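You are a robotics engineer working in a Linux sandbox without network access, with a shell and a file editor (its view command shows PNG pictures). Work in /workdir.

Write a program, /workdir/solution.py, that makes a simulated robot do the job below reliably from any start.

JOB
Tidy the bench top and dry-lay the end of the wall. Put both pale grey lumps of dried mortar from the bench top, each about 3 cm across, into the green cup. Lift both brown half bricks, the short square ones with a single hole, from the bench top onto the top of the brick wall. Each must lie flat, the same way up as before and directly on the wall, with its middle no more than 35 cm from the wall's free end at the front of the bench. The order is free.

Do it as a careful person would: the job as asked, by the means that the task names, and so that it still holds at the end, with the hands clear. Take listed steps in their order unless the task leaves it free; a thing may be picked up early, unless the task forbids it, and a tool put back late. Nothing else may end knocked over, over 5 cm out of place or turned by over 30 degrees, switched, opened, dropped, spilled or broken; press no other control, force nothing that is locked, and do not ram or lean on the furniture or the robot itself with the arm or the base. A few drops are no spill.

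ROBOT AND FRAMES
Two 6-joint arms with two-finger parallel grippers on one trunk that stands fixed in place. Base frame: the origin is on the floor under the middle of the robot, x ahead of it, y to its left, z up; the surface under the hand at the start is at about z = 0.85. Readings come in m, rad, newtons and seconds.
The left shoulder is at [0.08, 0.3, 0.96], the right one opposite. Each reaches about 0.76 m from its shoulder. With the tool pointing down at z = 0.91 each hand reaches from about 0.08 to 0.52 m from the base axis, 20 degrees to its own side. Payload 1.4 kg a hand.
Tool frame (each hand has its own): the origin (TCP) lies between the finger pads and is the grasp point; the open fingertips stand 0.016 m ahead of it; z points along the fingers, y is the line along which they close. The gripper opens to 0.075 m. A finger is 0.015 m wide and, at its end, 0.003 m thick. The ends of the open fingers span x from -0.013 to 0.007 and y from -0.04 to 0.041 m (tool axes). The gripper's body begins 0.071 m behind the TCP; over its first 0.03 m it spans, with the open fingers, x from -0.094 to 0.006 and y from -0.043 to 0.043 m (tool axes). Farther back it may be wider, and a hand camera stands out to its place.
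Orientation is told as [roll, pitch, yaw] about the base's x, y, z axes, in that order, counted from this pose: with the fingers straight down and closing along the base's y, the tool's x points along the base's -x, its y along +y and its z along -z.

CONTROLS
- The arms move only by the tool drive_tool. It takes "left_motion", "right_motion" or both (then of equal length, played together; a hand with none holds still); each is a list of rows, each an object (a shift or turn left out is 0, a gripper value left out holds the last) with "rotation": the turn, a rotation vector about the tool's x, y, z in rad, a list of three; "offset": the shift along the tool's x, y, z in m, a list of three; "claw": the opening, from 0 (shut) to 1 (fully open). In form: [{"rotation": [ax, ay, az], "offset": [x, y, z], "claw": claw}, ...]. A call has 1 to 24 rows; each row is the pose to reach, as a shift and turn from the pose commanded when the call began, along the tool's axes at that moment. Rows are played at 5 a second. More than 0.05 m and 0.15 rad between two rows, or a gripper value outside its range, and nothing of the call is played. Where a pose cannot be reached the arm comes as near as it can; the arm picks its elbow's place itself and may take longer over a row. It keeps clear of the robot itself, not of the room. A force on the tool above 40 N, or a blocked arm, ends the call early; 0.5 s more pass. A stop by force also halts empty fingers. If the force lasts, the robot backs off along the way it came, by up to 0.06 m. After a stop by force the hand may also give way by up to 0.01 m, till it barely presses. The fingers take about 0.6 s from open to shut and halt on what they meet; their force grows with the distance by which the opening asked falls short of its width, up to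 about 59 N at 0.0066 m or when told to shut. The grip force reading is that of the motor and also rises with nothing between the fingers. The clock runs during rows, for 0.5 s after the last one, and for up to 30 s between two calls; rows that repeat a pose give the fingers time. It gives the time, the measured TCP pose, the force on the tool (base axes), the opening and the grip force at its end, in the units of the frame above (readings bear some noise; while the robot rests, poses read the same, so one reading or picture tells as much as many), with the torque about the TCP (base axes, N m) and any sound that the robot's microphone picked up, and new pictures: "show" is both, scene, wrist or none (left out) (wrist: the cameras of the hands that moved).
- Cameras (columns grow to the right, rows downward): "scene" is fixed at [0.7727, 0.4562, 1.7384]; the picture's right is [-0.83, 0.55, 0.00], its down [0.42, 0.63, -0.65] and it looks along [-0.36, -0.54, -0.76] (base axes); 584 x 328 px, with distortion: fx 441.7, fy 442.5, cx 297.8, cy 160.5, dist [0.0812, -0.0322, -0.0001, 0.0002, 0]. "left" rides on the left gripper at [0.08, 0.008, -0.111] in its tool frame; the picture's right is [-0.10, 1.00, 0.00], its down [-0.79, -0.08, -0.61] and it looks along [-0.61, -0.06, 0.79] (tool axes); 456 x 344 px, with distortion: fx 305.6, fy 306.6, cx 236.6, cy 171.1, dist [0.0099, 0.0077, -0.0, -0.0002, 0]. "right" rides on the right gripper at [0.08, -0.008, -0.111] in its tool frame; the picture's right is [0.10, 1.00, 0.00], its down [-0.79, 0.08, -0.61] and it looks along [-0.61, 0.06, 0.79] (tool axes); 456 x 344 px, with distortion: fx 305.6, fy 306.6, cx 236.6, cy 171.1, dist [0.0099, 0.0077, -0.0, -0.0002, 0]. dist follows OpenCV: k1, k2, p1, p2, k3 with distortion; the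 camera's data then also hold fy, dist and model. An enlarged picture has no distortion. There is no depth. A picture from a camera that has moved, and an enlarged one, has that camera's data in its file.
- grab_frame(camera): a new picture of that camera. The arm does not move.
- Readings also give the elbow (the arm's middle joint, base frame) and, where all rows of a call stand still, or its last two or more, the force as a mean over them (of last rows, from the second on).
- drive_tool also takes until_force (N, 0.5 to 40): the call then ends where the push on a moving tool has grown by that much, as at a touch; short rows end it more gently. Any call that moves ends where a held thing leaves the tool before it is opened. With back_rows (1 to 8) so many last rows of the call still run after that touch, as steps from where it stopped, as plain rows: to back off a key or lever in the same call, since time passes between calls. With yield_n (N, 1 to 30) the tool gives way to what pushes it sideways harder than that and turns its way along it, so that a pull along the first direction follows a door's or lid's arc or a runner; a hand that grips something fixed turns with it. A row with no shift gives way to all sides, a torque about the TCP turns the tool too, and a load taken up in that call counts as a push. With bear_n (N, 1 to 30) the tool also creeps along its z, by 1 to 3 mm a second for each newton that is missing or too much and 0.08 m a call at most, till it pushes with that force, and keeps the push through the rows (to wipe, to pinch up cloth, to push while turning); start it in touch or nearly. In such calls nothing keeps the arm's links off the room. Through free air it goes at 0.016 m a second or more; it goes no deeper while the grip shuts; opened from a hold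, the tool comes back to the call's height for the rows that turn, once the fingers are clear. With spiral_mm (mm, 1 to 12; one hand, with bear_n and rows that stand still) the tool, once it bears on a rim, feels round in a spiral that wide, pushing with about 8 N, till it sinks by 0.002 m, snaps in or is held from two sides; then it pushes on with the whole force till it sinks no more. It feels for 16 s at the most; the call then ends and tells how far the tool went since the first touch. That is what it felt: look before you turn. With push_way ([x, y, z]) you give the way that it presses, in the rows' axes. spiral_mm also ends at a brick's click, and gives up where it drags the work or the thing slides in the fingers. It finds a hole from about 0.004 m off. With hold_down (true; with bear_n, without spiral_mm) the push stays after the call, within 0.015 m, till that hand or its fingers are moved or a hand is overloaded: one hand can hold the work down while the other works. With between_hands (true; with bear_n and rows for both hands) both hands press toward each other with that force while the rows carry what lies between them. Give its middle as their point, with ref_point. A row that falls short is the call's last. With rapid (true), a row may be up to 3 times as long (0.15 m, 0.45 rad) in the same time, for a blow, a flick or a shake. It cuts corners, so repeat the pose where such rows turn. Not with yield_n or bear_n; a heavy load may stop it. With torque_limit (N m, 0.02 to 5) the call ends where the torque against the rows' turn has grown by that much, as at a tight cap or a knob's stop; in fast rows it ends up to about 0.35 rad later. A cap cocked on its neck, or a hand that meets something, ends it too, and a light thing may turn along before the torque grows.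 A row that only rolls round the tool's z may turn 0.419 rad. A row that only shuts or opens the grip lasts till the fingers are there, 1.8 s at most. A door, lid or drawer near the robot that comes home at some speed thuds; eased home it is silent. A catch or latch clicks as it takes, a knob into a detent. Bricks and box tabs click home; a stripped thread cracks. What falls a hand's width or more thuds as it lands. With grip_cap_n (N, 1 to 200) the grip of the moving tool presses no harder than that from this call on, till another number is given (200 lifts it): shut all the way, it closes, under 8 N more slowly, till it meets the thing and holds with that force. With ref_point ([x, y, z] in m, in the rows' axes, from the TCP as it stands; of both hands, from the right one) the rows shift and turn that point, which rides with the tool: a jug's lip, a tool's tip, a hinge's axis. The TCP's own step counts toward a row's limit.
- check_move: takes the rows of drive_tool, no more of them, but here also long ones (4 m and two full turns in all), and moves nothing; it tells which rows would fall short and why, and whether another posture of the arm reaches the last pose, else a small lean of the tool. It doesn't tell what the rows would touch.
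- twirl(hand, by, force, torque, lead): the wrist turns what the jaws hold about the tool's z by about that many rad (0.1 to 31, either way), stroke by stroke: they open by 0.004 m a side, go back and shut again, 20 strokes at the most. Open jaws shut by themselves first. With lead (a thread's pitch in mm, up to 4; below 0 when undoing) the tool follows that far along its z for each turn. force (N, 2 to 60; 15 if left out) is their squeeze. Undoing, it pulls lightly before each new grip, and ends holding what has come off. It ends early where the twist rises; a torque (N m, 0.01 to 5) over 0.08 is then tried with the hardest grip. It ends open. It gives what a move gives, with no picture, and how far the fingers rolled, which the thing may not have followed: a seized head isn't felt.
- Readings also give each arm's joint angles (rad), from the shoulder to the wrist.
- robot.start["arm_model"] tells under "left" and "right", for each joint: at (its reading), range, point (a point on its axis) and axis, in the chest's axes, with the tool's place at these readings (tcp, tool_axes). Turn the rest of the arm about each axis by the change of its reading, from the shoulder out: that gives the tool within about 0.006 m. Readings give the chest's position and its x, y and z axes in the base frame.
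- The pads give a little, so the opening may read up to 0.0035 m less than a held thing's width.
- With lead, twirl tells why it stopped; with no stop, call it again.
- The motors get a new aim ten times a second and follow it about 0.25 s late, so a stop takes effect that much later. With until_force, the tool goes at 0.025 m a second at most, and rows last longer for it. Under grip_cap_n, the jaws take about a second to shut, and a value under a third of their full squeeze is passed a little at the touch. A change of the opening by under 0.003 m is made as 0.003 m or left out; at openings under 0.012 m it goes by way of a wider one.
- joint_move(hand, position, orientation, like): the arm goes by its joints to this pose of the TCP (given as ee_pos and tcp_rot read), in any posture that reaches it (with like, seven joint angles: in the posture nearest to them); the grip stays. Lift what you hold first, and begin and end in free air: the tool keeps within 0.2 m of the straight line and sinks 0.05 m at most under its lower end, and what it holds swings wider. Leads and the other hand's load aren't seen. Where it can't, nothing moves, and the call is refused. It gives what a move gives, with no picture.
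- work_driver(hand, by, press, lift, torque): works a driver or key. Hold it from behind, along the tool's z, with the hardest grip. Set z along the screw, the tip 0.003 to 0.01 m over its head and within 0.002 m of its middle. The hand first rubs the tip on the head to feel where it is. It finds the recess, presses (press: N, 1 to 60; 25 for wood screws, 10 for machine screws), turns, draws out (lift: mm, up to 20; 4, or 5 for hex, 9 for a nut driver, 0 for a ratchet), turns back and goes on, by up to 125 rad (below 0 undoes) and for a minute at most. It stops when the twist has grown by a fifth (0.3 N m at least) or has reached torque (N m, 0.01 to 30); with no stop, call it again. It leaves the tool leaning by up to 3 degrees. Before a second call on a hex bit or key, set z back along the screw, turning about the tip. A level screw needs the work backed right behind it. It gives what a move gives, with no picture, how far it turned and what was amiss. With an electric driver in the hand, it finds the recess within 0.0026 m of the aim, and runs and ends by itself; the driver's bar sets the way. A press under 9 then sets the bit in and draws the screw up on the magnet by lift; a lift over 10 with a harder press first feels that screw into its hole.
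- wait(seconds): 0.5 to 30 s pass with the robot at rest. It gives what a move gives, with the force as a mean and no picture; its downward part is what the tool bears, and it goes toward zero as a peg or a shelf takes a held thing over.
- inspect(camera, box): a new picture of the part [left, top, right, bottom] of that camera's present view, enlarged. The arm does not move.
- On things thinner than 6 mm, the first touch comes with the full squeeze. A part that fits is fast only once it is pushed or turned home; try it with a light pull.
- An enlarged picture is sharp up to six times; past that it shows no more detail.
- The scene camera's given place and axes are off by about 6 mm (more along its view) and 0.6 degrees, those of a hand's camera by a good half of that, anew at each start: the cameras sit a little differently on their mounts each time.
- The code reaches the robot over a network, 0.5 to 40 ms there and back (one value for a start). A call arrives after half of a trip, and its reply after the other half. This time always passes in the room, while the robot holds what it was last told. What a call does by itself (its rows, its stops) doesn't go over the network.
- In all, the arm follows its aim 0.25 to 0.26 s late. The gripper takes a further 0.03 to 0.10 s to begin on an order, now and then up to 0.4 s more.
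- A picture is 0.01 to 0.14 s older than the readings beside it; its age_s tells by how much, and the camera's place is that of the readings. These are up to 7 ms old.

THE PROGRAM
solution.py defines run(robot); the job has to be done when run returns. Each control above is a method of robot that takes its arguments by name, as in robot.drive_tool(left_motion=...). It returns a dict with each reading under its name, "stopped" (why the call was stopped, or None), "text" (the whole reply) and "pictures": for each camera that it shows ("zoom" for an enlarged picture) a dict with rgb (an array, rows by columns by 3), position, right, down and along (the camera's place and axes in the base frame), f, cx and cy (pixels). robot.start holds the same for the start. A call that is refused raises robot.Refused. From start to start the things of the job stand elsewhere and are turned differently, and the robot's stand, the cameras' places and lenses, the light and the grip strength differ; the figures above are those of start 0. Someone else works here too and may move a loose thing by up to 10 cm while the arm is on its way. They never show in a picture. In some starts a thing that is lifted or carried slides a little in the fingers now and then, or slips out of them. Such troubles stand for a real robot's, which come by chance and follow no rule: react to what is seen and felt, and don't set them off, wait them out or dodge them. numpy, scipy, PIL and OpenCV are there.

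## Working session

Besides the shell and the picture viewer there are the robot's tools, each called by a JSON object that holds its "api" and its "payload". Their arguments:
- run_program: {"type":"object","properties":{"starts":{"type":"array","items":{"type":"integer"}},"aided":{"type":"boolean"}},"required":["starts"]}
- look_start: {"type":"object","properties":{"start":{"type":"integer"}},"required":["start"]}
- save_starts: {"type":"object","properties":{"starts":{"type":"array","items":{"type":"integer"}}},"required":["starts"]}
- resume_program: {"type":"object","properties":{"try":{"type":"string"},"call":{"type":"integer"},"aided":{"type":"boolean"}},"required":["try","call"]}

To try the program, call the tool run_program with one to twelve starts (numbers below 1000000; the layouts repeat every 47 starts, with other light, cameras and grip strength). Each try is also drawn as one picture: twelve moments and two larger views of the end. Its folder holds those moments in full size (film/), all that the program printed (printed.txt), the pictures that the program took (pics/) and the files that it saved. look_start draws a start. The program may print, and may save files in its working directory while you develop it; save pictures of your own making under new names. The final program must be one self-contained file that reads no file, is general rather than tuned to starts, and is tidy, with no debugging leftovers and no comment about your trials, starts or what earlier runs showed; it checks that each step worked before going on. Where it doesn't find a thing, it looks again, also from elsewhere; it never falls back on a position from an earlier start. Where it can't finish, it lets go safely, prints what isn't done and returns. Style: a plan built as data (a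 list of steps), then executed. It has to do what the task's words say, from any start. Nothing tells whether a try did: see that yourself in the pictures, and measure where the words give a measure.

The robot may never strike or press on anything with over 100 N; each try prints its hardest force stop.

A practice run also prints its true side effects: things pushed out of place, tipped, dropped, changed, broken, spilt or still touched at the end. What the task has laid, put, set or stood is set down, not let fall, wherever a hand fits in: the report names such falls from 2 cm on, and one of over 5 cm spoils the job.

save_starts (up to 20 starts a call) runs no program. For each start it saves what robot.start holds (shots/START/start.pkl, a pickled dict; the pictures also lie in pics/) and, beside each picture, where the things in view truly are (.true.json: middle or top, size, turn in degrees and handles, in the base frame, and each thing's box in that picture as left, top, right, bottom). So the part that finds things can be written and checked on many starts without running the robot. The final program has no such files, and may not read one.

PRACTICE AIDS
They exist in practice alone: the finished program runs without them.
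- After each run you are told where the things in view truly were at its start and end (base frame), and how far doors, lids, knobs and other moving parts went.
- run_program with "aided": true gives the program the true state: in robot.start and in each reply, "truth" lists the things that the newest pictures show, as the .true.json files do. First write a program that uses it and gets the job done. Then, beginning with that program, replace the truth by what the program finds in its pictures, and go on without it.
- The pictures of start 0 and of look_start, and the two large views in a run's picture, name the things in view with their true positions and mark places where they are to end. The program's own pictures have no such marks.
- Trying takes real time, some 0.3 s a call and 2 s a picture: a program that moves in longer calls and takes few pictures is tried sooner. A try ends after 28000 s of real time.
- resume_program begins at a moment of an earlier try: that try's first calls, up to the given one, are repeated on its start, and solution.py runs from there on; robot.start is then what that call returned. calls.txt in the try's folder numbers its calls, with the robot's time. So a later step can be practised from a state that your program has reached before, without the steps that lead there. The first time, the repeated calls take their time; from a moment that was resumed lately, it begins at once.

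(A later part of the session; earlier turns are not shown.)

```bash
cd /workdir && cat parts/1_head.py parts/2_shapes.py parts/3_kin.py parts/4_arm.py
```

```text
"""Lay two half bricks on the end of a wall and put two mortar lumps into a cup.

The scene camera maps the bench, and a hand's camera corrects the aim before each
contact. A half brick is wider than the gripper opens, so the right hand pinches it
between its hole and one side. The left hand sets the lumps down inside the cup.

A pose is (x, y, z, heading, lean): the fingers always close along a level line,
heading turns the hand about the vertical, and lean tips it forward from straight down.
"""
from collections import namedtuple
from copy import copy
from dataclasses import dataclass, replace
from functools import cached_property, partial
from itertools import combinations, product

import cv2
import numpy as np
from scipy.ndimage import gaussian_filter1d, map_coordinates, maximum_filter
from scipy.optimize import differential_evolution, least_squares
from scipy.spatial.transform import Rotation

# The things of the job (m, N).
BENCH_Z = 0.85
BRICK_HALF, BRICK_HEIGHT, BRICK_WEIGHT = 0.046, 0.057, 8.3
BRICK_TOP = BENCH_Z + BRICK_HEIGHT
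HOLE_WIDTH = 0.0345
WALL_TOP, LAYING_SPAN = BENCH_Z + 0.044, 0.35
LAID_TOP = WALL_TOP + BRICK_HEIGHT
CUP_HEIGHT, CUP_FLOOR = 0.085, 0.007
CUP_RIM_RADIUS, CUP_BORE_RADIUS, CUP_FOOT_RADIUS = 0.0505, 0.047, 0.0395
LUMP_RISE, WIDEST_LUMP = 0.009, 0.038
LUMP_Z = BENCH_Z + LUMP_RISE
WORK_AREA = np.array([[0.24, -0.60], [0.84, 0.46]])

# The robot (m, rad, N m / rad).
SHOULDER = {"left": np.array([0.06, 0.3, 0.96]), "right": np.array([0.06, -0.3, 0.96])}
JOINT_AXES = np.eye(3)[[2, 1, 1, 1, 0, 2]]
LINKS = np.array([[0.02, 0, 0], [0, 0, 0.264], [-0.06, 0, 0.245], [0, 0, 0.0738],
                  [0, 0, 0], [0.044, 0, 0.1666]])
JOINT_LOW = np.array([-2.5, -1.5, 0.45, -1.53, -1.53, -2.05])
JOINT_HIGH = np.array([2.5, 2.0, 3.05, 1.53, 1.53, 2.05])
STIFFNESS = np.array([80.0, 80.0, 80.0, 10.0, 10.0, 10.0])
FULL_OPENING, EMPTY_OPENING = 0.075, 0.008
POINTING_DOWN = np.diag([-1.0, 1.0, -1.0])
PARKED = {"left": np.array([0.17, 0.47, 1.0, 1.0, 0.2]),
          "right": np.array([0.24, -0.28, 1.0, 0.1, 0.2])}
UP = np.array([0.0, 0.0, 1.0, 0.0, 0.0])
CAMERA_MOUNT, CAMERA_SLANT = np.array([0.08, 0.0, -0.111]), 0.66
MOUNT_ERRORS = Rotation.from_euler("y", -0.53).apply(
    np.mgrid[-0.008:0.008:49j, -0.008:0.008:41j, -0.004:0.004:5j].reshape(3, -1).T)

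# How the work is done (m, N).
SLOTS = (0.175, 0.055, 0.295)
PINCH_ASIDE, PINCH_OPENING, PINCH_WIDTHS = 0.03, 0.053, (0.023, 0.038)
HOOK_OPENING, LUMP_OPENING, LUMP_SQUEEZE, LIGHT_PRESS = 0.007, 0.062, 14, 1.8
HOVER, CARRY_GAP, TRAVEL_Z = 0.045, 0.03, 1.0
EASY_REACH, FULL_REACH = 0.4, 0.71
AWKWARD, TRIES, PASSES = 0.3, 7, 2
LOOKOUTS = [("right", (0.30, -0.15, 1.10, 0.4, 0.3)), ("left", (0.30, 0.15, 1.10, -0.3, 0.3)),
            ("right", (0.30, -0.38, 1.10, -0.1, 0.3)), ("left", (0.30, 0.30, 1.10, 0.0, 0.2)),
            ("right", (0.46, -0.18, 1.06, 1.1, 0.35)), ("left", (0.46, 0.30, 1.06, -0.9, 0.35))]

# Pictures.
LIGHT, WARMTH, GREEN = range(3)
CELL, TRUST_IN_HAND = 0.002, 0.8


DEBUG, NOTES = [], []  # DEV
def note(*a): NOTES.append(" ".join(str(np.round(x, 4)) if isinstance(x, (float, np.ndarray)) else str(x) for x in a))  # DEV
Choice = namedtuple("Choice", "cost route")


class Setback(Exception):
    """A step did not have the effect that it should have had."""


class Impasse(Setback):
    """A step cannot be done as things stand."""


# ---------------------------------------------------------------- shapes

def unit(angle):
    return np.stack([np.cos(angle), np.sin(angle)], axis=-1)


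def frame(angle):
    return unit(angle + np.array([0, np.pi / 2]))


def bearing(vector):
    return np.arctan2(vector[1], vector[0])


def length(vectors):
    return np.linalg.norm(vectors, axis=-1)


def apart(a, b):
    """The distance as seen from above."""
    return length(a[..., :2] - b[..., :2])


def at_level(xy, z):
    return np.concatenate([xy, np.full_like(xy[..., :1], z)], axis=-1)


def in_work_area(point, border=0.0):
    return bool(((WORK_AREA[0] + border < point[:2]) & (point[:2] < WORK_AREA[1] - border)).all())


def past_corner(a, b):
    """The signed distance from a corner, given those from its two faces."""
    return np.hypot(np.maximum(a, 0), np.maximum(b, 0)) + np.minimum(np.maximum(a, b), 0)


AROUND = unit(np.linspace(0, 2 * np.pi, 48, endpoint=False))


@dataclass(frozen=True, eq=False)
class Thing:
    """An upright, rounded box; its top is at its place, or that much above it."""
    place: np.ndarray
    yaw: float = 0.0
    half: tuple = (0.0, 0.0)
    radius: float = 0.0
    above: float = 0.0

    def side_gap(self, points):
        beyond = abs((points[..., :2] - self.place[:2]) @ frame(self.yaw).T) - self.half
        return past_corner(beyond[..., 0], beyond[..., 1]) - self.radius

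    def gap(self, points):
        return past_corner(self.side_gap(points), points[..., 2] - self.place[2] - self.above)

    def moved(self, shift):
        return replace(self, place=self.place + shift)


def half_brick(hole, yaw):
    return Thing(hole, yaw, (BRICK_HALF, BRICK_HALF))


@dataclass(frozen=True, eq=False)
class Wall:
    """The middle of the wall top's free end, and the way that the wall runs from there."""
    end: np.ndarray
    heading: float

    def point(self, along, aside=0.0, up=0.0):
        return self.end + np.r_[[along, aside] @ frame(self.heading), up]

    def locate(self, point):
        """How far along the wall the point is, and how far towards the bench."""
        return frame(self.heading) @ (point[:2] - self.end[:2])

    def obstacles(self):
        """The wall itself, and all that is behind it."""
        return [Thing(self.point(0.5), self.heading, (0.5, BRICK_HALF)),
                Thing(self.point(0.3, -0.2, 1.0), self.heading, (0.8, 0.11))]

    def with_gap(self):
        """The wall together with the gap beside it, which a load should cross without a halt."""
        return Thing(self.point(0.5), self.heading, (0.6, 0.105))

    def has_bench_under(self, point):
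        """Whether the point is well within the bench's front edge and the one by the wall."""
        return bool((self.locate(point) > (0.06, 0.17)).all())

    def is_under(self, point):
        return abs(self.locate(point)[1]) < 0.06

    def free_slots(self, obstacles):
        """The half bricks as they could lie on the wall, the best place first."""
        slots = [half_brick(self.point(along, up=BRICK_HEIGHT), self.heading) for along in SLOTS]
        higher = [thing for thing in obstacles if thing.place[2] > WALL_TOP + BRICK_HEIGHT / 2]
        return [slot for slot in slots
                if all(thing.side_gap(slot.place) > BRICK_HALF + 0.01 for thing in higher)]

    def carries(self, brick):
        """Whether the brick lies on the wall's end as it should."""
        along, aside = self.locate(brick.place)
        askew = (brick.yaw - self.heading + np.pi / 4) % (np.pi / 2) - np.pi / 4
        return (0.03 < along < LAYING_SPAN - 0.02 and abs(aside) < 0.025 and abs(askew) < 0.35
                and abs(brick.place[2] - LAID_TOP) < 0.025)


# ---------------------------------------------------------------- kinematics

def tool_axes(pose):
    return Rotation.from_euler("ZY", pose[..., 3:5] * [1, -1]).as_matrix() @ POINTING_DOWN


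def forward(pose):
    return np.r_[unit(pose[3]), 0, 0, 0]


def solve_joints(side, place, axes):
    """Joint angles for tool poses; beyond the reach the elbow comes out nearly straight."""
    wrist = place - axes @ LINKS[5] - SHOULDER[side]
    swing = np.arctan2(wrist[..., 1], wrist[..., 0])
    local = Rotation.from_rotvec(-swing[..., None] * JOINT_AXES[0]).as_matrix() @ axes
    pitch = np.arctan2(local[..., 0, 2], local[..., 2, 2]) % (2 * np.pi)
    yaw = -np.arcsin(np.clip(local[..., 1, 2], -1, 1))
    roll = np.arctan2(local[..., 1, 0], local[..., 1, 1])
    out = length(wrist[..., :2]) - LINKS[0, 0] - LINKS[3, 2] * np.sin(pitch)
    rise = wrist[..., 2] - LINKS[3, 2] * np.cos(pitch)
    upper, fore = length(LINKS[1:3])
    stretch = (out**2 + rise**2 - upper**2 - fore**2) / (2 * upper * fore)
    bend = np.arccos(np.clip(stretch, -1, 0.98))
    lift = np.arctan2(out, rise) - np.arctan2(fore * np.sin(bend), upper + fore * np.cos(bend))
    elbow = bend - np.arctan2(LINKS[2, 0], LINKS[2, 2])
    return np.stack([swing, lift, elbow, pitch - lift - elbow, yaw, roll], axis=-1)


def joints_at(side, poses):
    return solve_joints(side, poses[..., :3], tool_axes(poses))


def reachable(side, poses, spare=1.0):
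    """Which poses the arm reaches; spare keeps room for later corrections."""
    joints = joints_at(side, poses)
    margin = spare * np.array([0.1, 0.1, 0.28, 0.06, 0.1, 0.1])
    return ((joints > JOINT_LOW + margin) & (joints < JOINT_HIGH - margin)).all(axis=-1)


def follow_chain(side, joints):
    """The tool's place and axes, and how fast each joint raises the tool."""
    place, axes, hinges = SHOULDER[side], np.eye(3), []
    for angle, axis, link in zip(joints, JOINT_AXES, LINKS):
        hinges.append((place, axes @ axis))
        axes = axes @ Rotation.from_rotvec(angle * axis).as_matrix()
        place = place + axes @ link
    return place, axes, np.array([np.cross(axis, place - at)[2] for at, axis in hinges])


def pose_distance(a, b):
    return np.maximum(length((a - b)[..., :3]), 0.3 * length((a - b)[..., 3:]))


def trace(corners, step):
    """Poses along the straight legs between the corners, the first one included."""
    poses = [corners[0]]
    for a, b in zip(corners, corners[1:]):
        poses.extend(np.linspace(a, b, int(pose_distance(a, b) / step) + 2)[1:])
    return np.array(poses)


def risen(side, pose):
    """The pose raised for travel, leaning more or drawn in where the reach asks for it."""
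    inward = np.r_[SHOULDER[side][:2] - pose[:2], 0, 0, 0]
    change = [0, 0, 0, 0, 1.0] if pose[4] < 0.3 else 0.2 * inward / length(inward)
    options = pose + UP * max(TRAVEL_Z - pose[2], 0) + np.outer(np.linspace(0, 1, 41), change)
    return options[np.argmax(reachable(side, options, spare=0.6))]


# ---------------------------------------------------------------- one arm

class Arm:
    """Drives one soft arm: aims above the goal by the sag under a load and trims out the rest."""

    def __init__(self, robot, side):
        self.robot, self.side, self.reading = robot, side, robot.start
        self.load, self.taken_at, self.view = 0.0, None, None
        self.mount_evidence = -length(MOUNT_ERRORS)
        self.take_stock()

    @property
    def place(self):
        return np.array(self.reading[self.side + "_ee_pos"])

    @property
    def axes(self):
        turn = Rotation.from_euler("xyz", self.reading[self.side + "_tcp_rot"])
        return turn.as_matrix() @ POINTING_DOWN

    @property
    def pose(self):
        _, pitch, yaw = self.reading[self.side + "_tcp_rot"]
        return np.r_[self.place, yaw, -pitch]

    @property
    def opening(self):
        return self.reading[self.side + "_grip_width"]

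    def sag(self, joints, load):
        return load * follow_chain(self.side, joints)[2] / STIFFNESS

    def take_stock(self):
        """Start afresh from where the arm is."""
        joints = solve_joints(self.side, self.place, self.axes)
        self.command = joints + self.sag(joints, self.load)
        self.goal, self.trim = self.pose, joints - joints_at(self.side, self.pose)

    def drive(self, rows, **options):
        self.reading = self.robot.drive_tool(**{self.side + "_motion": rows}, **options)
        self.nrows = len(rows)  # DEV
        [(note("LEANT", x), print("LEANT", x, self.goal.round(3))) for x in self.reading["text"].split("\n") if "leant" in x]  # DEV

    def check(self):
        """Make sure that the last motion ran to its end, and that nothing has left the hand."""
        note("   ", self.side, self.nrows, "goal", self.goal, "miss", ((self.pose - self.goal) * 1000).round(), "w", self.opening, "F", self.reading[self.side + "_wrist_force"], self.reading["stopped"] or "", self.reading.get("sound") or "")  # DEV
        if self.reading["stopped"]:
            reason = self.reading["stopped"]
            self.reading = self.robot.wait(seconds=1.0)
            if self.opening < EMPTY_OPENING:
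                self.load, self.taken_at = 0.0, None
            self.take_stock()
            raise Setback(reason)
        if self.taken_at is not None and self.opening < EMPTY_OPENING:
            self.taken_at = None
            self.bear(0.0)
            raise Setback(f"the {self.side} hand has lost what it held")

    def play(self, poses, load=None, trim=None):
        """Pass through the poses, one a row, while load and trim change evenly to those given."""
        loads, trims = (np.linspace(now, now if then is None else then, len(poses) + 1)[1:]
                        for now, then in ((self.load, load), (self.trim, trim)))
        commands = trims + [joints + self.sag(joints, weight)
                            for joints, weight in zip(joints_at(self.side, poses), loads)]
        for first in range(0, len(poses), 24):
            origin, start_axes, _ = follow_chain(self.side, self.command)
            rows = []
            for command in commands[first:first + 24]:
                place, axes, _ = follow_chain(self.side, command)
                turn = Rotation.from_matrix(start_axes.T @ axes)
                rows.append({"offset": ((place - origin) @ start_axes).tolist(),
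                             "rotation": turn.as_rotvec().tolist()})
            self.drive(rows)
            last = first + len(rows) - 1
            self.command, self.goal = commands[last], poses[last]
            self.load, self.trim = loads[last], trims[last]
            self.check()

    def move(self, *corners, step=0.025, **changes):
        poses = trace([self.goal, *corners], step)
        self.play(np.vstack([poses[1:], poses[-1]]), **changes)

    def travel(self, pose):
        """Go to the pose, over the top of everything unless it is close by."""
        if pose_distance(self.goal, pose) < 0.025:
            self.move(pose, step=0.012)
        else:
            self.move(risen(self.side, self.goal), risen(self.side, pose), pose,
                      load=max(self.load, 0.0), trim=np.zeros(6))

    def bear(self, load):
        """Take up a load or hand it over to its support, without moving."""
        if load != self.load:
            self.play(np.tile(self.goal, (8, 1)), load)

    def relax(self, press=0.0):
        """Bring the command to where the arm is, so that it pushes straight down or not at all."""
        trim = solve_joints(self.side, self.place, self.axes) - joints_at(self.side, self.pose)
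        self.play(np.linspace(self.goal, self.pose, 9)[1:], -press, trim)

    def settle(self, within=0.002, rounds=6):
        """Trim the command until the tool is at its goal; gives the distance that is left."""
        for _ in range(rounds):
            if length(self.place - self.goal[:3]) < within:
                break
            miss = joints_at(self.side, self.goal) - solve_joints(self.side, self.place, self.axes)
            self.trim = np.clip(self.trim + np.clip(miss, -0.03, 0.03), -0.05, 0.05)
            self.play(np.tile(self.goal, (2, 1)))
        return length(self.place - self.goal[:3])

    def insert(self, pose):
        """Go down into a hole; a leaning finger enters short of its place, to miss the far rim."""
        trim, ahead = self.trim, forward(pose)
        for seat in pose + np.outer([0.0, 0.007, -0.006], ahead):
            entry = seat - 0.006 * np.tan(pose[4]) * ahead
            self.move(entry + 0.027 * UP, step=0.008, trim=trim)
            self.settle(0.002, rounds=4)
            self.move(entry + 0.002 * UP, seat, step=0.005)
            if self.settle(0.002, rounds=4) < 0.007:
                return
        raise Setback("the finger did not go into the hole")

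    def touch_down(self, pose):
        """Lower the fingertips until they rest; gives how far above the pose that is."""
        self.move(pose + 0.012 * UP, step=0.006)
        heights = [np.inf, self.place[2]]
        for _ in range(10):
            self.move(self.goal - 0.0055 * UP)
            heights.append(self.place[2])
            if heights[-3] - heights[-1] < 0.0025 and heights[-1] - self.goal[2] > 0.01:
                self.relax(LIGHT_PRESS)
                return self.place[2] - pose[2]
        raise Setback("the fingertips did not meet the bench")

    def open(self, opening, force=200):
        claw = float(np.clip(opening / FULL_OPENING, 0, 1))
        self.drive([{"claw": claw}] * 3, grip_cap_n=force)
        self.check()

    def take(self, widths, force=200):
        self.open(0.0, force)
        if not widths[0] < self.opening < widths[1]:
            width = self.opening
            self.open(PINCH_OPENING)
            raise Setback(f"the fingers closed to {1000 * width:.0f} mm, which is no proper hold")
        self.taken_at = self.goal

    def let_go(self, opening):
        self.taken_at = None
        self.open(opening)

    def withdraw(self, opening):
        """Let go of a brick and rise from it; wriggle free if its weight is felt to come along."""
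        self.relax()
        self.let_go(opening)
        seat = self.goal
        for wriggle in np.outer([0.0, 0.15, -0.3], [0, 0, 0, 1, 0]):
            self.move(seat + wriggle + 0.01 * UP, seat + HOVER * UP, step=0.006)
            if self.reading[self.side + "_wrist_force"][2] > -0.9 * BRICK_WEIGHT:
                return
        raise Setback("the half brick seems to hang on the fingers")

    def put_back(self):
        """Set down whatever is held where it was taken."""
        if self.taken_at is not None:
            self.travel(self.taken_at + CARRY_GAP * UP)
            self.move(self.taken_at - 0.004 * UP, step=0.006)
            self.bear(0.0)
            self.relax()
            self.let_go(PINCH_OPENING)

    def park(self):
        """Rise clear of the bench and fold the arm out of the scene camera's way."""
        parked = PARKED[self.side]
        if pose_distance(self.goal, parked) < 1e-6:
            return
        self.travel(parked)
        turn = Rotation.from_matrix(tool_axes(parked) @ POINTING_DOWN)
        self.reading = self.robot.joint_move(hand=self.side, position=parked[:3].tolist(),
                                             orientation=turn.as_euler("xyz").tolist())
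        self.command, self.trim = joints_at(self.side, parked), np.zeros(6)

    def look(self):
        """A view from the hand's camera, whose place is checked against the open fingers."""
        reply = self.robot.grab_frame(camera=self.side)
        note("look", [(t["name"], t.get("centre")) for t in reply.get("truth", []) if t["name"] in ("half brick", "mortar dropping", "mixing cup")])  # DEV
        self.view = View(reply["pictures"][self.side])
        if self.opening > 0.045:
            self.mount_evidence += fingertip_fit(self.view, self.place, self.axes, self.opening)
        self.view.eye += self.axes @ MOUNT_ERRORS[self.mount_evidence.argmax()]
        note("mount", MOUNT_ERRORS[self.mount_evidence.argmax()], self.mount_evidence.max())  # DEV
        return self.view
```

```bash
cd /workdir && cat parts/5_view.py parts/6_find.py
```

```text
# ---------------------------------------------------------------- cameras

class View:
    """A picture together with the geometry of the camera that took it."""

    def __init__(self, picture):
        self.rgb = np.asarray(picture["rgb"], np.float32)
        self.size = np.array(self.rgb.shape[1::-1])
        self.eye = np.array(picture["position"])
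        self.axes = np.array([picture["right"], picture["down"], picture["along"]])
        self.focal = np.array([picture["f"], picture.get("fy", picture["f"])])
        self.centre = np.array([picture["cx"], picture["cy"]])
        self.k1, self.k2 = picture.get("dist", (0.0, 0.0))[:2]

    @cached_property
    def tones(self):
        """Logarithms of brightness, of red against blue (warmth) and of green against both."""
        red, green, blue = cv2.split(np.log(cv2.GaussianBlur(self.rgb, (0, 0), 0.8) + 6))
        return np.dstack([(red + green + blue) / 3, red - blue, green - (red + blue) / 2])

    @cached_property
    def bench_tone(self):
        """The tones of the bench top and the bricks: the warmer part of what is in view."""
        _, tones, seen = self.from_above(BENCH_Z, cell=0.006)
        tones = tones[seen & (tones[..., LIGHT] > np.median(self.tones[..., LIGHT]) - 0.2)]
        if len(tones) < 10:
            tones = self.tones.reshape(-1, 3)
        return np.median(tones[tones[:, WARMTH] >= np.percentile(tones[:, WARMTH], 85) - 0.15], 0)

    def tones_at(self, points):
        return sample(self.tones, self.pixels(points))

    def from_above(self, z, cell=CELL):
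        """The work area at one level: the cells' places, their tones and which are in view."""
        grid = np.stack(np.meshgrid(*(np.arange(*span, cell) for span in WORK_AREA.T)), axis=-1)
        pixels = self.pixels(at_level(grid, z))
        return grid, sample(self.tones, pixels), self.shows(pixels)

    def turned(self, turn, pivot):
        """The same picture, supposing that the camera had been turned about the pivot."""
        view = copy(self)
        view.eye, view.axes = pivot + turn.apply(self.eye - pivot), turn.apply(self.axes)
        return view

    def bulge(self, xy):
        r2 = np.minimum((xy**2).sum(axis=-1, keepdims=True), 1.5)
        return 1 + self.k1 * r2 + self.k2 * r2**2

    def pixels(self, points):
        local = (points - self.eye) @ self.axes.T
        xy = local[..., :2] / np.maximum(local[..., 2:], 1e-3)
        return xy * self.bulge(xy) * self.focal + self.centre

    def rays(self, pixels):
        xy = seen = (np.asarray(pixels, float) - self.centre) / self.focal
        for _ in range(4):
            xy = seen / self.bulge(xy)
        return xy @ self.axes[:2] + self.axes[2]

    def on_level(self, pixels, z):
        rays = self.rays(pixels)
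        return self.eye + rays * (z - self.eye[2]) / np.minimum(rays[..., 2:], -1e-3)

    def shows(self, pixels, border=1):
        return ((pixels >= border) & (pixels < self.size - 1 - border)).all(axis=-1)

    def pixels_per_metre(self, point):
        return self.focal[0] / max((point - self.eye) @ self.axes[2], 1e-3)


def sample(image, pixels):
    if image.ndim == 3:
        return np.stack([sample(image[..., c], pixels) for c in range(image.shape[2])], axis=-1)
    return map_coordinates(image, [pixels[..., 1], pixels[..., 0]], order=1, mode="nearest")


def fingertip_fit(view, place, axes, opening):
    """For each possible error in a hand camera's place, how well the dark fingertips bear it out."""
    edges = [((0.006, 0.0015, 0.016), (0.6, 0, 0.8))] * 6
    for back in np.linspace(0.001, 0.016, 6):
        edges += [((0.006, 0.003 + 0.15 * back, 0.016 - back), (0, 1.4, 0)),
                  ((0.006 - back / 2, 0, 0.016), (0, -1, 0))]
    points, outward = np.array(edges).swapaxes(0, 1)
    probes = points + [0, opening / 2, 0] + np.multiply.outer([0.0008, -0.0008], outward)
    probes = np.hstack([probes, probes * [1, -1, 1]])
    pixels = view.pixels(place + (probes - MOUNT_ERRORS[:, None, None]) @ axes.T)
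    outside, inside = np.exp(sample(view.tones[..., LIGHT], pixels)).swapaxes(0, 1)
    return np.clip(np.tanh((outside - inside) / 60).mean(axis=1) - 0.33, 0, None)


def scene_mosaic(robot):
    """The scene camera's view of the work area, put together from enlarged pictures."""
    scene = View(robot.start["pictures"]["scene"])
    grid = np.stack(np.meshgrid(*np.linspace(*WORK_AREA, 25).T), axis=-1).reshape(-1, 2)
    needed = scene.pixels(at_level(grid, BENCH_Z + 0.04))
    needed = needed[scene.shows(needed)]
    middle = np.r_[WORK_AREA.mean(axis=0), BENCH_Z]
    zoom = np.clip(720 / scene.pixels_per_metre(middle), 1.9, 4)
    tile = scene.size / zoom
    low = np.clip(needed.min(axis=0) - 8, 0, scene.size - tile)
    high = np.clip(needed.max(axis=0) + 8, low + tile, scene.size)
    counts = np.ceil((high - low - tile) / (tile - 4) - 1e-6).astype(int) + 1
    canvas = np.zeros((*np.ceil((high - low) * zoom).astype(int)[::-1], 3), np.float32)
    focal, centre = scene.focal[0] * zoom, (scene.centre - low) * zoom
    for corner in product(*(np.linspace(*span) for span in zip(low, high - tile, counts))):
        if ((needed >= corner) & (needed <= corner + tile)).all(axis=1).any():
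            box = np.r_[corner, corner + tile].round().astype(int).tolist()
            part = View(robot.inspect(camera="scene", box=box)["pictures"]["zoom"])
            plain = scene.rgb[box[1]:box[3], box[0]:box[2]]
            shrunk = cv2.resize(part.rgb, plain.shape[1::-1], interpolation=cv2.INTER_AREA)
            exposure = np.median((plain + 1) / (shrunk + 1), axis=(0, 1))
            scale = focal / part.focal
            warp = np.c_[np.diag(scale), centre - scale * part.centre]
            cv2.warpAffine(part.rgb * exposure, warp, canvas.shape[1::-1], canvas,
                           borderMode=cv2.BORDER_TRANSPARENT)
    right, down, along = scene.axes
    return View({"rgb": canvas, "position": scene.eye, "right": right, "down": down,
                 "along": along, "f": focal, "cx": centre[0], "cy": centre[1]})


# ---------------------------------------------------------------- finding things

def peaks(grid, response, floor, spacing, most=40):
    """The places of a map's local maxima, the strongest first."""
    found = (response > floor) & (response == maximum_filter(response, int(spacing / CELL)))
    return grid[found][np.argsort(-response[found])][:most]


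def shifted(image, offset):
    """The map's values at that offset (m) from each cell."""
    warp = np.c_[np.eye(2), -np.asarray(offset) / CELL]
    return cv2.warpAffine(np.float32(image), warp, image.shape[::-1],
                          borderMode=cv2.BORDER_REPLICATE)


def find_pits(view, z):
    """Dark spots the size of a brick's hole, with a lighter face all round them."""
    grid, tones, seen = view.from_above(z)
    light = np.where(seen, tones[..., LIGHT], 0).astype(np.float32)
    face = cv2.GaussianBlur(light, (0, 0), 1.0)
    ring = np.sort([shifted(face, 0.027 * way) for way in AROUND[::3]], axis=0)
    depth = ring[2] - cv2.GaussianBlur(light, (0, 0), 0.007 / CELL)
    return at_level(peaks(grid, depth * seen, 0.3, 0.06), z)


def brown_share(view, pit):
    """How much of the face round the pit is as warm in colour as a brick."""
    face = view.tones_at(pit + at_level(0.032 * AROUND, 0))
    return np.mean(face[:, WARMTH] > view.bench_tone[WARMTH] - 0.1)


def measure_hole(view, pit):
    """A round hole's middle at the pit's level, and its apparent size against the true one."""
    middle, radii = pit[:2], np.arange(0.008, 0.029, 0.0004)
    for _ in range(2):
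        spokes = at_level(middle + AROUND[:, None] * radii[:, None], pit[2])
        rise = np.gradient(np.exp(view.tones_at(spokes)[..., LIGHT]), axis=1)
        weight = np.clip(rise - 0.6 * rise.max(axis=1, keepdims=True), 1e-9, None)
        edge = middle + AROUND * (weight @ radii / weight.sum(axis=1))[:, None]
        keep = np.ones(len(edge), bool)
        for slack in (0.15, 0.1, 0.06):
            centre, sizes, angle = cv2.fitEllipse(np.float32(1000 * (edge[keep] - pit[:2])))
            if not 10 < min(sizes) <= max(sizes) < 100:
                return None
            middle = pit[:2] + np.array(centre) / 1000
            radius = unit(np.radians([angle, angle + 90])) * np.array(sizes)[:, None] / 2000
            keep = abs(length((edge - middle) @ np.linalg.inv(radius)) - 1) < slack
            if keep.mean() < 0.75:
                return None
    across = unit(bearing(middle - view.eye[:2]) + np.pi / 2)
    scale = 2 * length(radius @ across) / HOLE_WIDTH
    is_round = 0.78 < scale < 1.25 and max(sizes) < 1.4 * min(sizes)
    return (np.r_[middle, pit[2]], scale) if is_round else None


def brick_outline(view, hole):
    """The yaw at which a half brick's edges fit best round the hole, and how clear they are."""
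    angles = np.radians(np.arange(360))
    out, along = (at_level(unit(angles + turn), 0)[:, None] for turn in (0, np.pi / 2))
    halves = BRICK_HALF + np.linspace(-0.003, 0.003, 4)
    edges = hole + np.multiply.outer(halves, out) + along * np.linspace(-0.04, 0.04, 24)[:, None]

    def contrast(points):
        step = view.tones_at(points - 0.002 * out) - view.tones_at(points + 0.002 * out)
        step = np.clip(step, -0.3, 0.3) * view.shows(view.pixels(points), 4)[..., None]
        return length(step.mean(axis=-2))

    facing = out[:, 0] @ (view.eye - hole) > BRICK_HALF
    score = (contrast(edges) + 0.5 * facing * contrast(edges - [0, 0, BRICK_HEIGHT])).max(axis=0)
    score = gaussian_filter1d(score.reshape(4, 90).sum(axis=0), 2, mode="wrap")
    return angles[score.argmax()], score.max() - np.median(score)


def find_bricks(view, z, by_size=False):
    """The half bricks whose tops are near the level: brown, square, with a lone round hole.

    With by_size, a hole's apparent size tells its distance, which suits a near camera.
    A grazing view shows too little of the bench for colours to be judged.
    """
    holes = list(filter(None, (measure_hole(view, pit) for pit in find_pits(view, z))))
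    bricks, is_grazing = [], view.eye[2] < z + 0.075
    for hole, scale in holes:
        is_lone = sum(length(other - hole) < 0.072 for other, _ in holes) == 1
        fits = by_size or abs(scale - 1) < 0.045
        is_brown = is_grazing or brown_share(view, hole) > 0.6
        if is_lone and fits and is_brown and in_work_area(hole, 0.055):
            hole = view.eye + (hole - view.eye) / (scale if by_size else 1)
            yaw, clarity = brick_outline(view, hole)
            if clarity > 0.15:
                bricks.append(half_brick(hole, yaw))
    return bricks


def find_blocks(view):
    """The grey blocks, which are only in the way: a piece for each pair of holes."""
    pits = [pit for pit in find_pits(view, BRICK_TOP) if brown_share(view, pit) < 0.25
            and np.median(view.tones_at(pit + at_level(0.03 * AROUND, 0))[:, LIGHT])
            > view.bench_tone[LIGHT] - 0.9]
    blocks = []
    for a, b in combinations(pits, 2):
        if 0.044 < length(a - b) < 0.068:
            crust = 0.0 if measure_hole(view, a) or measure_hole(view, b) else 0.009
            blocks.append(Thing((a + b) / 2 + [0, 0, 2 * crust], bearing(b - a),
                                (0.07 + crust, BRICK_HALF + crust)))
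    return blocks


def lit_brick(view):
    """A picture that is brightest where a brick faces up."""
    warmth = np.minimum(view.tones[..., WARMTH], view.bench_tone[WARMTH] + 0.1)
    return view.tones[..., LIGHT] + 1.5 * warmth


def find_wall(view):
    """The wall, from its top: a lit, warm band, a brick wide, that stops short at the front."""
    grid, _, seen = view.from_above(WALL_TOP)
    image, borders = sample(lit_brick(view), view.pixels(at_level(grid, WALL_TOP))), []
    for side, (along, cells) in product((-1, 1), ((0.14, 140), (0.025, 20))):
        step = shifted(image, (0, -0.007 * side)) - shifted(image, (0, 0.007 * side))
        step = cv2.blur(np.clip(step, -0.3, 0.3) * seen, (cells, 1))
        borders.append(shifted(step, (along, side * BRICK_HALF)))
    margins = np.minimum(*(shifted(cv2.blur(image, (1, 8)), (0, y)) for y in (-0.031, 0.031)))
    beyond = np.max([shifted(margins, (-gap, 0)) for gap in (0.005, 0.015, 0.025, 0.035)], axis=0)
    step = shifted(margins, (0.005, 0)) - beyond
    borders.append(np.minimum(step, 0.3) * shifted(seen, (-0.025, 0)))
    warmth = cv2.blur(view.tones_at(at_level(grid, WALL_TOP))[..., WARMTH], (140, 36))
    is_warm = shifted(warmth, (0.14, 0)) > view.bench_tone[WARMTH] - 0.15
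    score = (np.min(borders, axis=0) + 0.1 * np.mean(borders, axis=0)) * is_warm
    for end in at_level(peaks(grid, score, 0.18, 0.03, most=1), WALL_TOP):
        return fit_wall(view, Wall(end, 0.0), [0.015, 0.015, 0.0001, 0.1, 0.0001])
    return None


def fit_wall(view, wall, leeway):
    """The wall fitted to its top's edges, within a leeway in x, y, z, heading and slope."""
    image = lit_brick(view)
    border = [(x, side * BRICK_HALF, 0, -side) for side in (-1, 1) for x in np.linspace(0, 0.28, 28)]
    border += [(0, y, 1, 0) for y in np.linspace(-0.04, 0.04, 20)]
    outline, inward = (at_level(half, 0) for half in np.hsplit(np.array(border), 2))
    insets = np.outer([1, -1], [0.0015, 0.004, 0.012, 0.022])
    probes = (outline + np.multiply.outer(insets, inward)).reshape(-1, 3)

    def misfit(guesses):
        turns = Rotation.from_euler("ZY", guesses[3:].T).as_matrix()
        points = guesses[:3].T[:, None] + probes @ turns.swapaxes(1, 2)
        inner, outer = np.hsplit(sample(image, view.pixels(points)), 2)
        return -np.tanh(3 * (inner - outer)).mean(axis=1)

    bounds = np.r_[wall.end, wall.heading, 0][:, None] + np.outer(leeway, [-1, 1])
    fit = differential_evolution(misfit, bounds, strategy="randtobest1bin", popsize=40, maxiter=60,
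                                 tol=0.002, seed=0, polish=False, vectorized=True, updating="deferred")
    note("wall fit", fit.x, fit.fun, fit.nit)  # DEV
    end = view.on_level(view.pixels(fit.x[:3]), WALL_TOP)
    return Wall(end, fit.x[3]) if fit.fun < -0.4 else None


def find_cups(view, by_size=False):
    """The green cup, if it is in view, from a cone fitted to its outline."""
    green = (view.tones[..., GREEN] > view.bench_tone[GREEN] + 0.17).astype(np.uint8)
    green = cv2.morphologyEx(green, cv2.MORPH_OPEN, np.ones((5, 5), np.uint8))
    blobs, _ = cv2.findContours(green, cv2.RETR_EXTERNAL, cv2.CHAIN_APPROX_NONE)
    levels = np.linspace(-CUP_HEIGHT, 0, 30)
    radii = np.linspace(CUP_FOOT_RADIUS, CUP_RIM_RADIUS, 30)
    upright = np.array([BENCH_Z + CUP_HEIGHT, 0, 0])
    trust = np.array([0.4, 0.04, 0.04]) * (1 if by_size else 100)

    def gaps(guess, rays):
        tilt = Rotation.from_rotvec([*guess[3:], 0]).as_matrix()
        eye, ways = (view.eye - guess[:3]) @ tilt, rays @ tilt
        hits = eye[:2] + (ways[:, :2] / ways[:, 2:])[:, None] * (levels - eye[2])[:, None]
        return np.r_[(length(hits) - radii).min(axis=1), trust * (guess[2:] - upright)]

    for blob in sorted(blobs, key=cv2.contourArea, reverse=True)[:3]:
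        first = view.on_level(blob[:, 0].mean(axis=0), BENCH_Z + CUP_HEIGHT / 2)
        area = cv2.contourArea(blob) / view.pixels_per_metre(first)**2
        hull = cv2.convexHull(blob)
        edge = np.array([pixel for pixel in blob[::2, 0].astype(float)
                         if cv2.pointPolygonTest(hull, pixel, True) < 2 and view.shows(pixel, 3)])
        if 0.003 < area < 0.03 and in_work_area(first) and len(edge) > 20:
            fit = least_squares(gaps, np.r_[first[:2], upright], args=[view.rays(edge)],
                                loss="soft_l1", f_scale=0.001, x_scale=[1, 1, 1, 10, 10])
            DEBUG.append((fit.x, np.median(abs(fit.fun)), np.median(fit.fun), area))  # DEV
            if np.median(abs(fit.fun)) < 0.004 and abs(fit.x[2] - upright[0]) < 0.035:
                return [Thing(fit.x[:3], radius=CUP_RIM_RADIUS)]
    return []


def best_loop(gain):
    """For each spoke the index of its radius on the closed, smooth loop with the most gain."""
    spokes, count = gain.shape
    jump = -0.004 * np.subtract.outer(np.arange(count), np.arange(count))**2
    total, came_from = np.zeros(count), []
    for row in np.tile(gain, (3, 1)):
        came_from.append((total + jump).argmax(axis=1))
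        total = (total + jump).max(axis=1) + row
    path = [total.argmax()]
    for sources in came_from[:0:-1]:
        path.append(sources[path[-1]])
    return np.array(path[::-1][spokes:2 * spokes])


def long_axis(moments, sight):
    """The yaw of a flattish lump's long axis, from the moments of its outline as seen aslant."""
    steep, flat = -sight[2], 0.22 * (1 - sight[2]**2)
    along = (moments["mu02"] - flat * moments["mu20"]) / (steep**2 + flat)
    return bearing(sight) - np.arctan2(2 * moments["mu11"] / steep, along - moments["mu20"]) / 2


def measure_lump(view, point, shaded=False):
    """Outline the grey spot at the point; gives it as a lump, and how like one it is.

    Unlike a stain, a lump has a sharp outline and, out of the shade, a lit top and a dark foot.
    """
    sight = (point - view.eye) / length(point - view.eye)
    across = np.cross(sight, UP[:3]) / length(sight[:2])
    plane = np.array([across, np.cross(across, sight)])
    radii, shift = np.arange(0, 0.032, 0.0007), np.zeros(2)
    for _ in range(3):
        spokes = point + (shift + AROUND[:, None] * radii[:, None]) @ plane
        light, warmth, _ = np.moveaxis(view.tones_at(spokes) - view.bench_tone, -1, 0)
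        lighter, warmer = (np.roll(tone, -2, 1) - np.roll(tone, 2, 1) for tone in (light, warmth))
        edge = np.minimum(abs(lighter), 0.25) + 1.5 * np.clip(warmer, -0.05, 0.2)
        ground = min(np.percentile(warmth[:, 28:36], 60), 0)
        border = 0.4 * ground + 0.6 * np.median(warmth[:, 3:10])
        grey = np.cumsum(np.clip(border - warmth, -0.1, 0.03), axis=1)
        loop = best_loop(edge + 0.3 * grey - 9 * ((radii < 0.005) | (radii > 0.024)))
        outline = shift + AROUND * radii[loop, None]
        moments = cv2.moments(np.float32(1000 * outline))
        shift = np.array([moments["m10"], moments["m01"]]) / moments["m00"] / 1000
    depth = loop[:, None] - np.arange(len(radii))
    inside, ring = (depth > 1) & (radii > 0.002), (depth < -5) & (depth > -12)
    top = np.percentile(light[inside], 90)
    foot = np.median(np.where(abs(depth - 1) <= 3, light, np.inf)[AROUND[:, 1] < -0.5].min(axis=1))
    size = 2 * np.sqrt(moments["m00"] / np.pi) / 1000
    signs = {"in view": 9.0 * view.shows(view.pixels(point + outline @ plane)).all(),
             "size": min((size - 0.006) / 0.011, (0.044 - size) / 0.014),
             "sharp": np.percentile(edge[depth == 0], 25) / 0.3,
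             "greyer than its ground": (np.median(warmth[ring]) - np.median(warmth[inside])) / 0.13}
    if not shaded:
        signs |= {"bright": (top + 0.5) / 0.6,
                  "paler than its ground": (top - np.percentile(light[ring], 75)) / 0.28,
                  "relief": (top - foot) / 0.6,
                  "dark foot": (np.median(light[ring]) - foot + 0.2) / 0.35,
                  "not on a wooden handle": (0.33 - np.percentile(warmth[ring], 92)) / 0.2}
    DEBUG.append((point, signs, point + outline @ plane))  # DEV
    middle = view.on_level(view.pixels(point + shift @ plane), point[2] - LUMP_RISE + size / 3)
    lump = Thing(at_level(middle[:2], point[2]), long_axis(moments, sight),
                 radius=np.ptp(outline[:, 0]) / 2, above=LUMP_RISE)
    return lump, min(signs.values())


def stand_out(image, radius):
    """By how much each cell of a map exceeds what mostly lies round it."""
    soft = cv2.GaussianBlur(image, (0, 0), 0.005 / CELL)
    return soft - np.sort([shifted(soft, radius * way) for way in AROUND[::4]], axis=0)[8]


def find_lumps(view, z=LUMP_Z, enough=0.56):
    """The lumps that lie in the light, the likeliest first."""
    grid, tones, seen = view.from_above(z)
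    warmth = tones[..., WARMTH] - view.bench_tone[WARMTH]
    pale = stand_out(tones[..., LIGHT] - np.clip(warmth, -0.3, 0), 0.03)
    grey = cv2.GaussianBlur(warmth, (0, 0), 0.003 / CELL) < -0.15
    spots = at_level(peaks(grid, pale * seen * grey, 0.12, 0.04), z)
    lumps = []
    for lump, likeness in sorted((measure_lump(view, spot) for spot in spots), key=lambda m: -m[1]):
        if likeness > enough and all(apart(lump.place, other.place) > 0.018 for other in lumps):
            lumps.append(lump)
    return lumps


def nearest(things, expected, name, within=0.08):
    close = [thing for thing in things if apart(thing.place, expected.place) < within]
    if not close:
        raise Setback(f"the hand's camera does not show the {name}")
    return min(close, key=lambda thing: apart(thing.place, expected.place))


def spot_brick(view, expected):
    """The half brick in a hand's view, though the hand's height and lean be a little off."""
    leeway = min(0.015, 0.3 * (view.eye[2] - expected.place[2]))
    for tilt in (0.0, -0.06, 0.06):
        tilted = view.turned(Rotation.from_rotvec(tilt * view.axes[0]), expected.place)
        bricks = [brick for rise in (-leeway, 0, leeway)
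                  for brick in find_bricks(tilted, expected.place[2] + rise, by_size=True)
                  if length((brick.place - expected.place) * [1, 1, 2]) < 0.08]
        if bricks:
            break
    first = nearest(bricks, expected, "half brick")
    return min(find_bricks(tilted, first.place[2], by_size=True) + [first],
               key=lambda brick: apart(brick.place, first.place) > 0.02)


def spot_lump(view, expected):
    """The lump in a hand's view, where it may well lie in the hand's shade."""
    z = expected.place[2]
    for enough in (0.56, 0.4):
        lumps = find_lumps(view, z, enough)
        if any(apart(lump.place, expected.place) < 0.03 for lump in lumps):
            return nearest(lumps, expected, "lump")
    grid, tones, seen = view.from_above(z)
    grey = stand_out(-tones[..., WARMTH], 0.022) * seen * (apart(grid, expected.place) < 0.03)
    for spot in at_level(peaks(grid, grey, 0.04, 0.04, most=1), z):
        lump, likeness = measure_lump(view, spot, shaded=True)
        lumps += [lump] if likeness > 0.56 else []
    return nearest(lumps, expected, "lump")


def spot_cup(view, expected):
    return nearest(find_cups(view, by_size=True), expected, "cup", within=0.14)
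```

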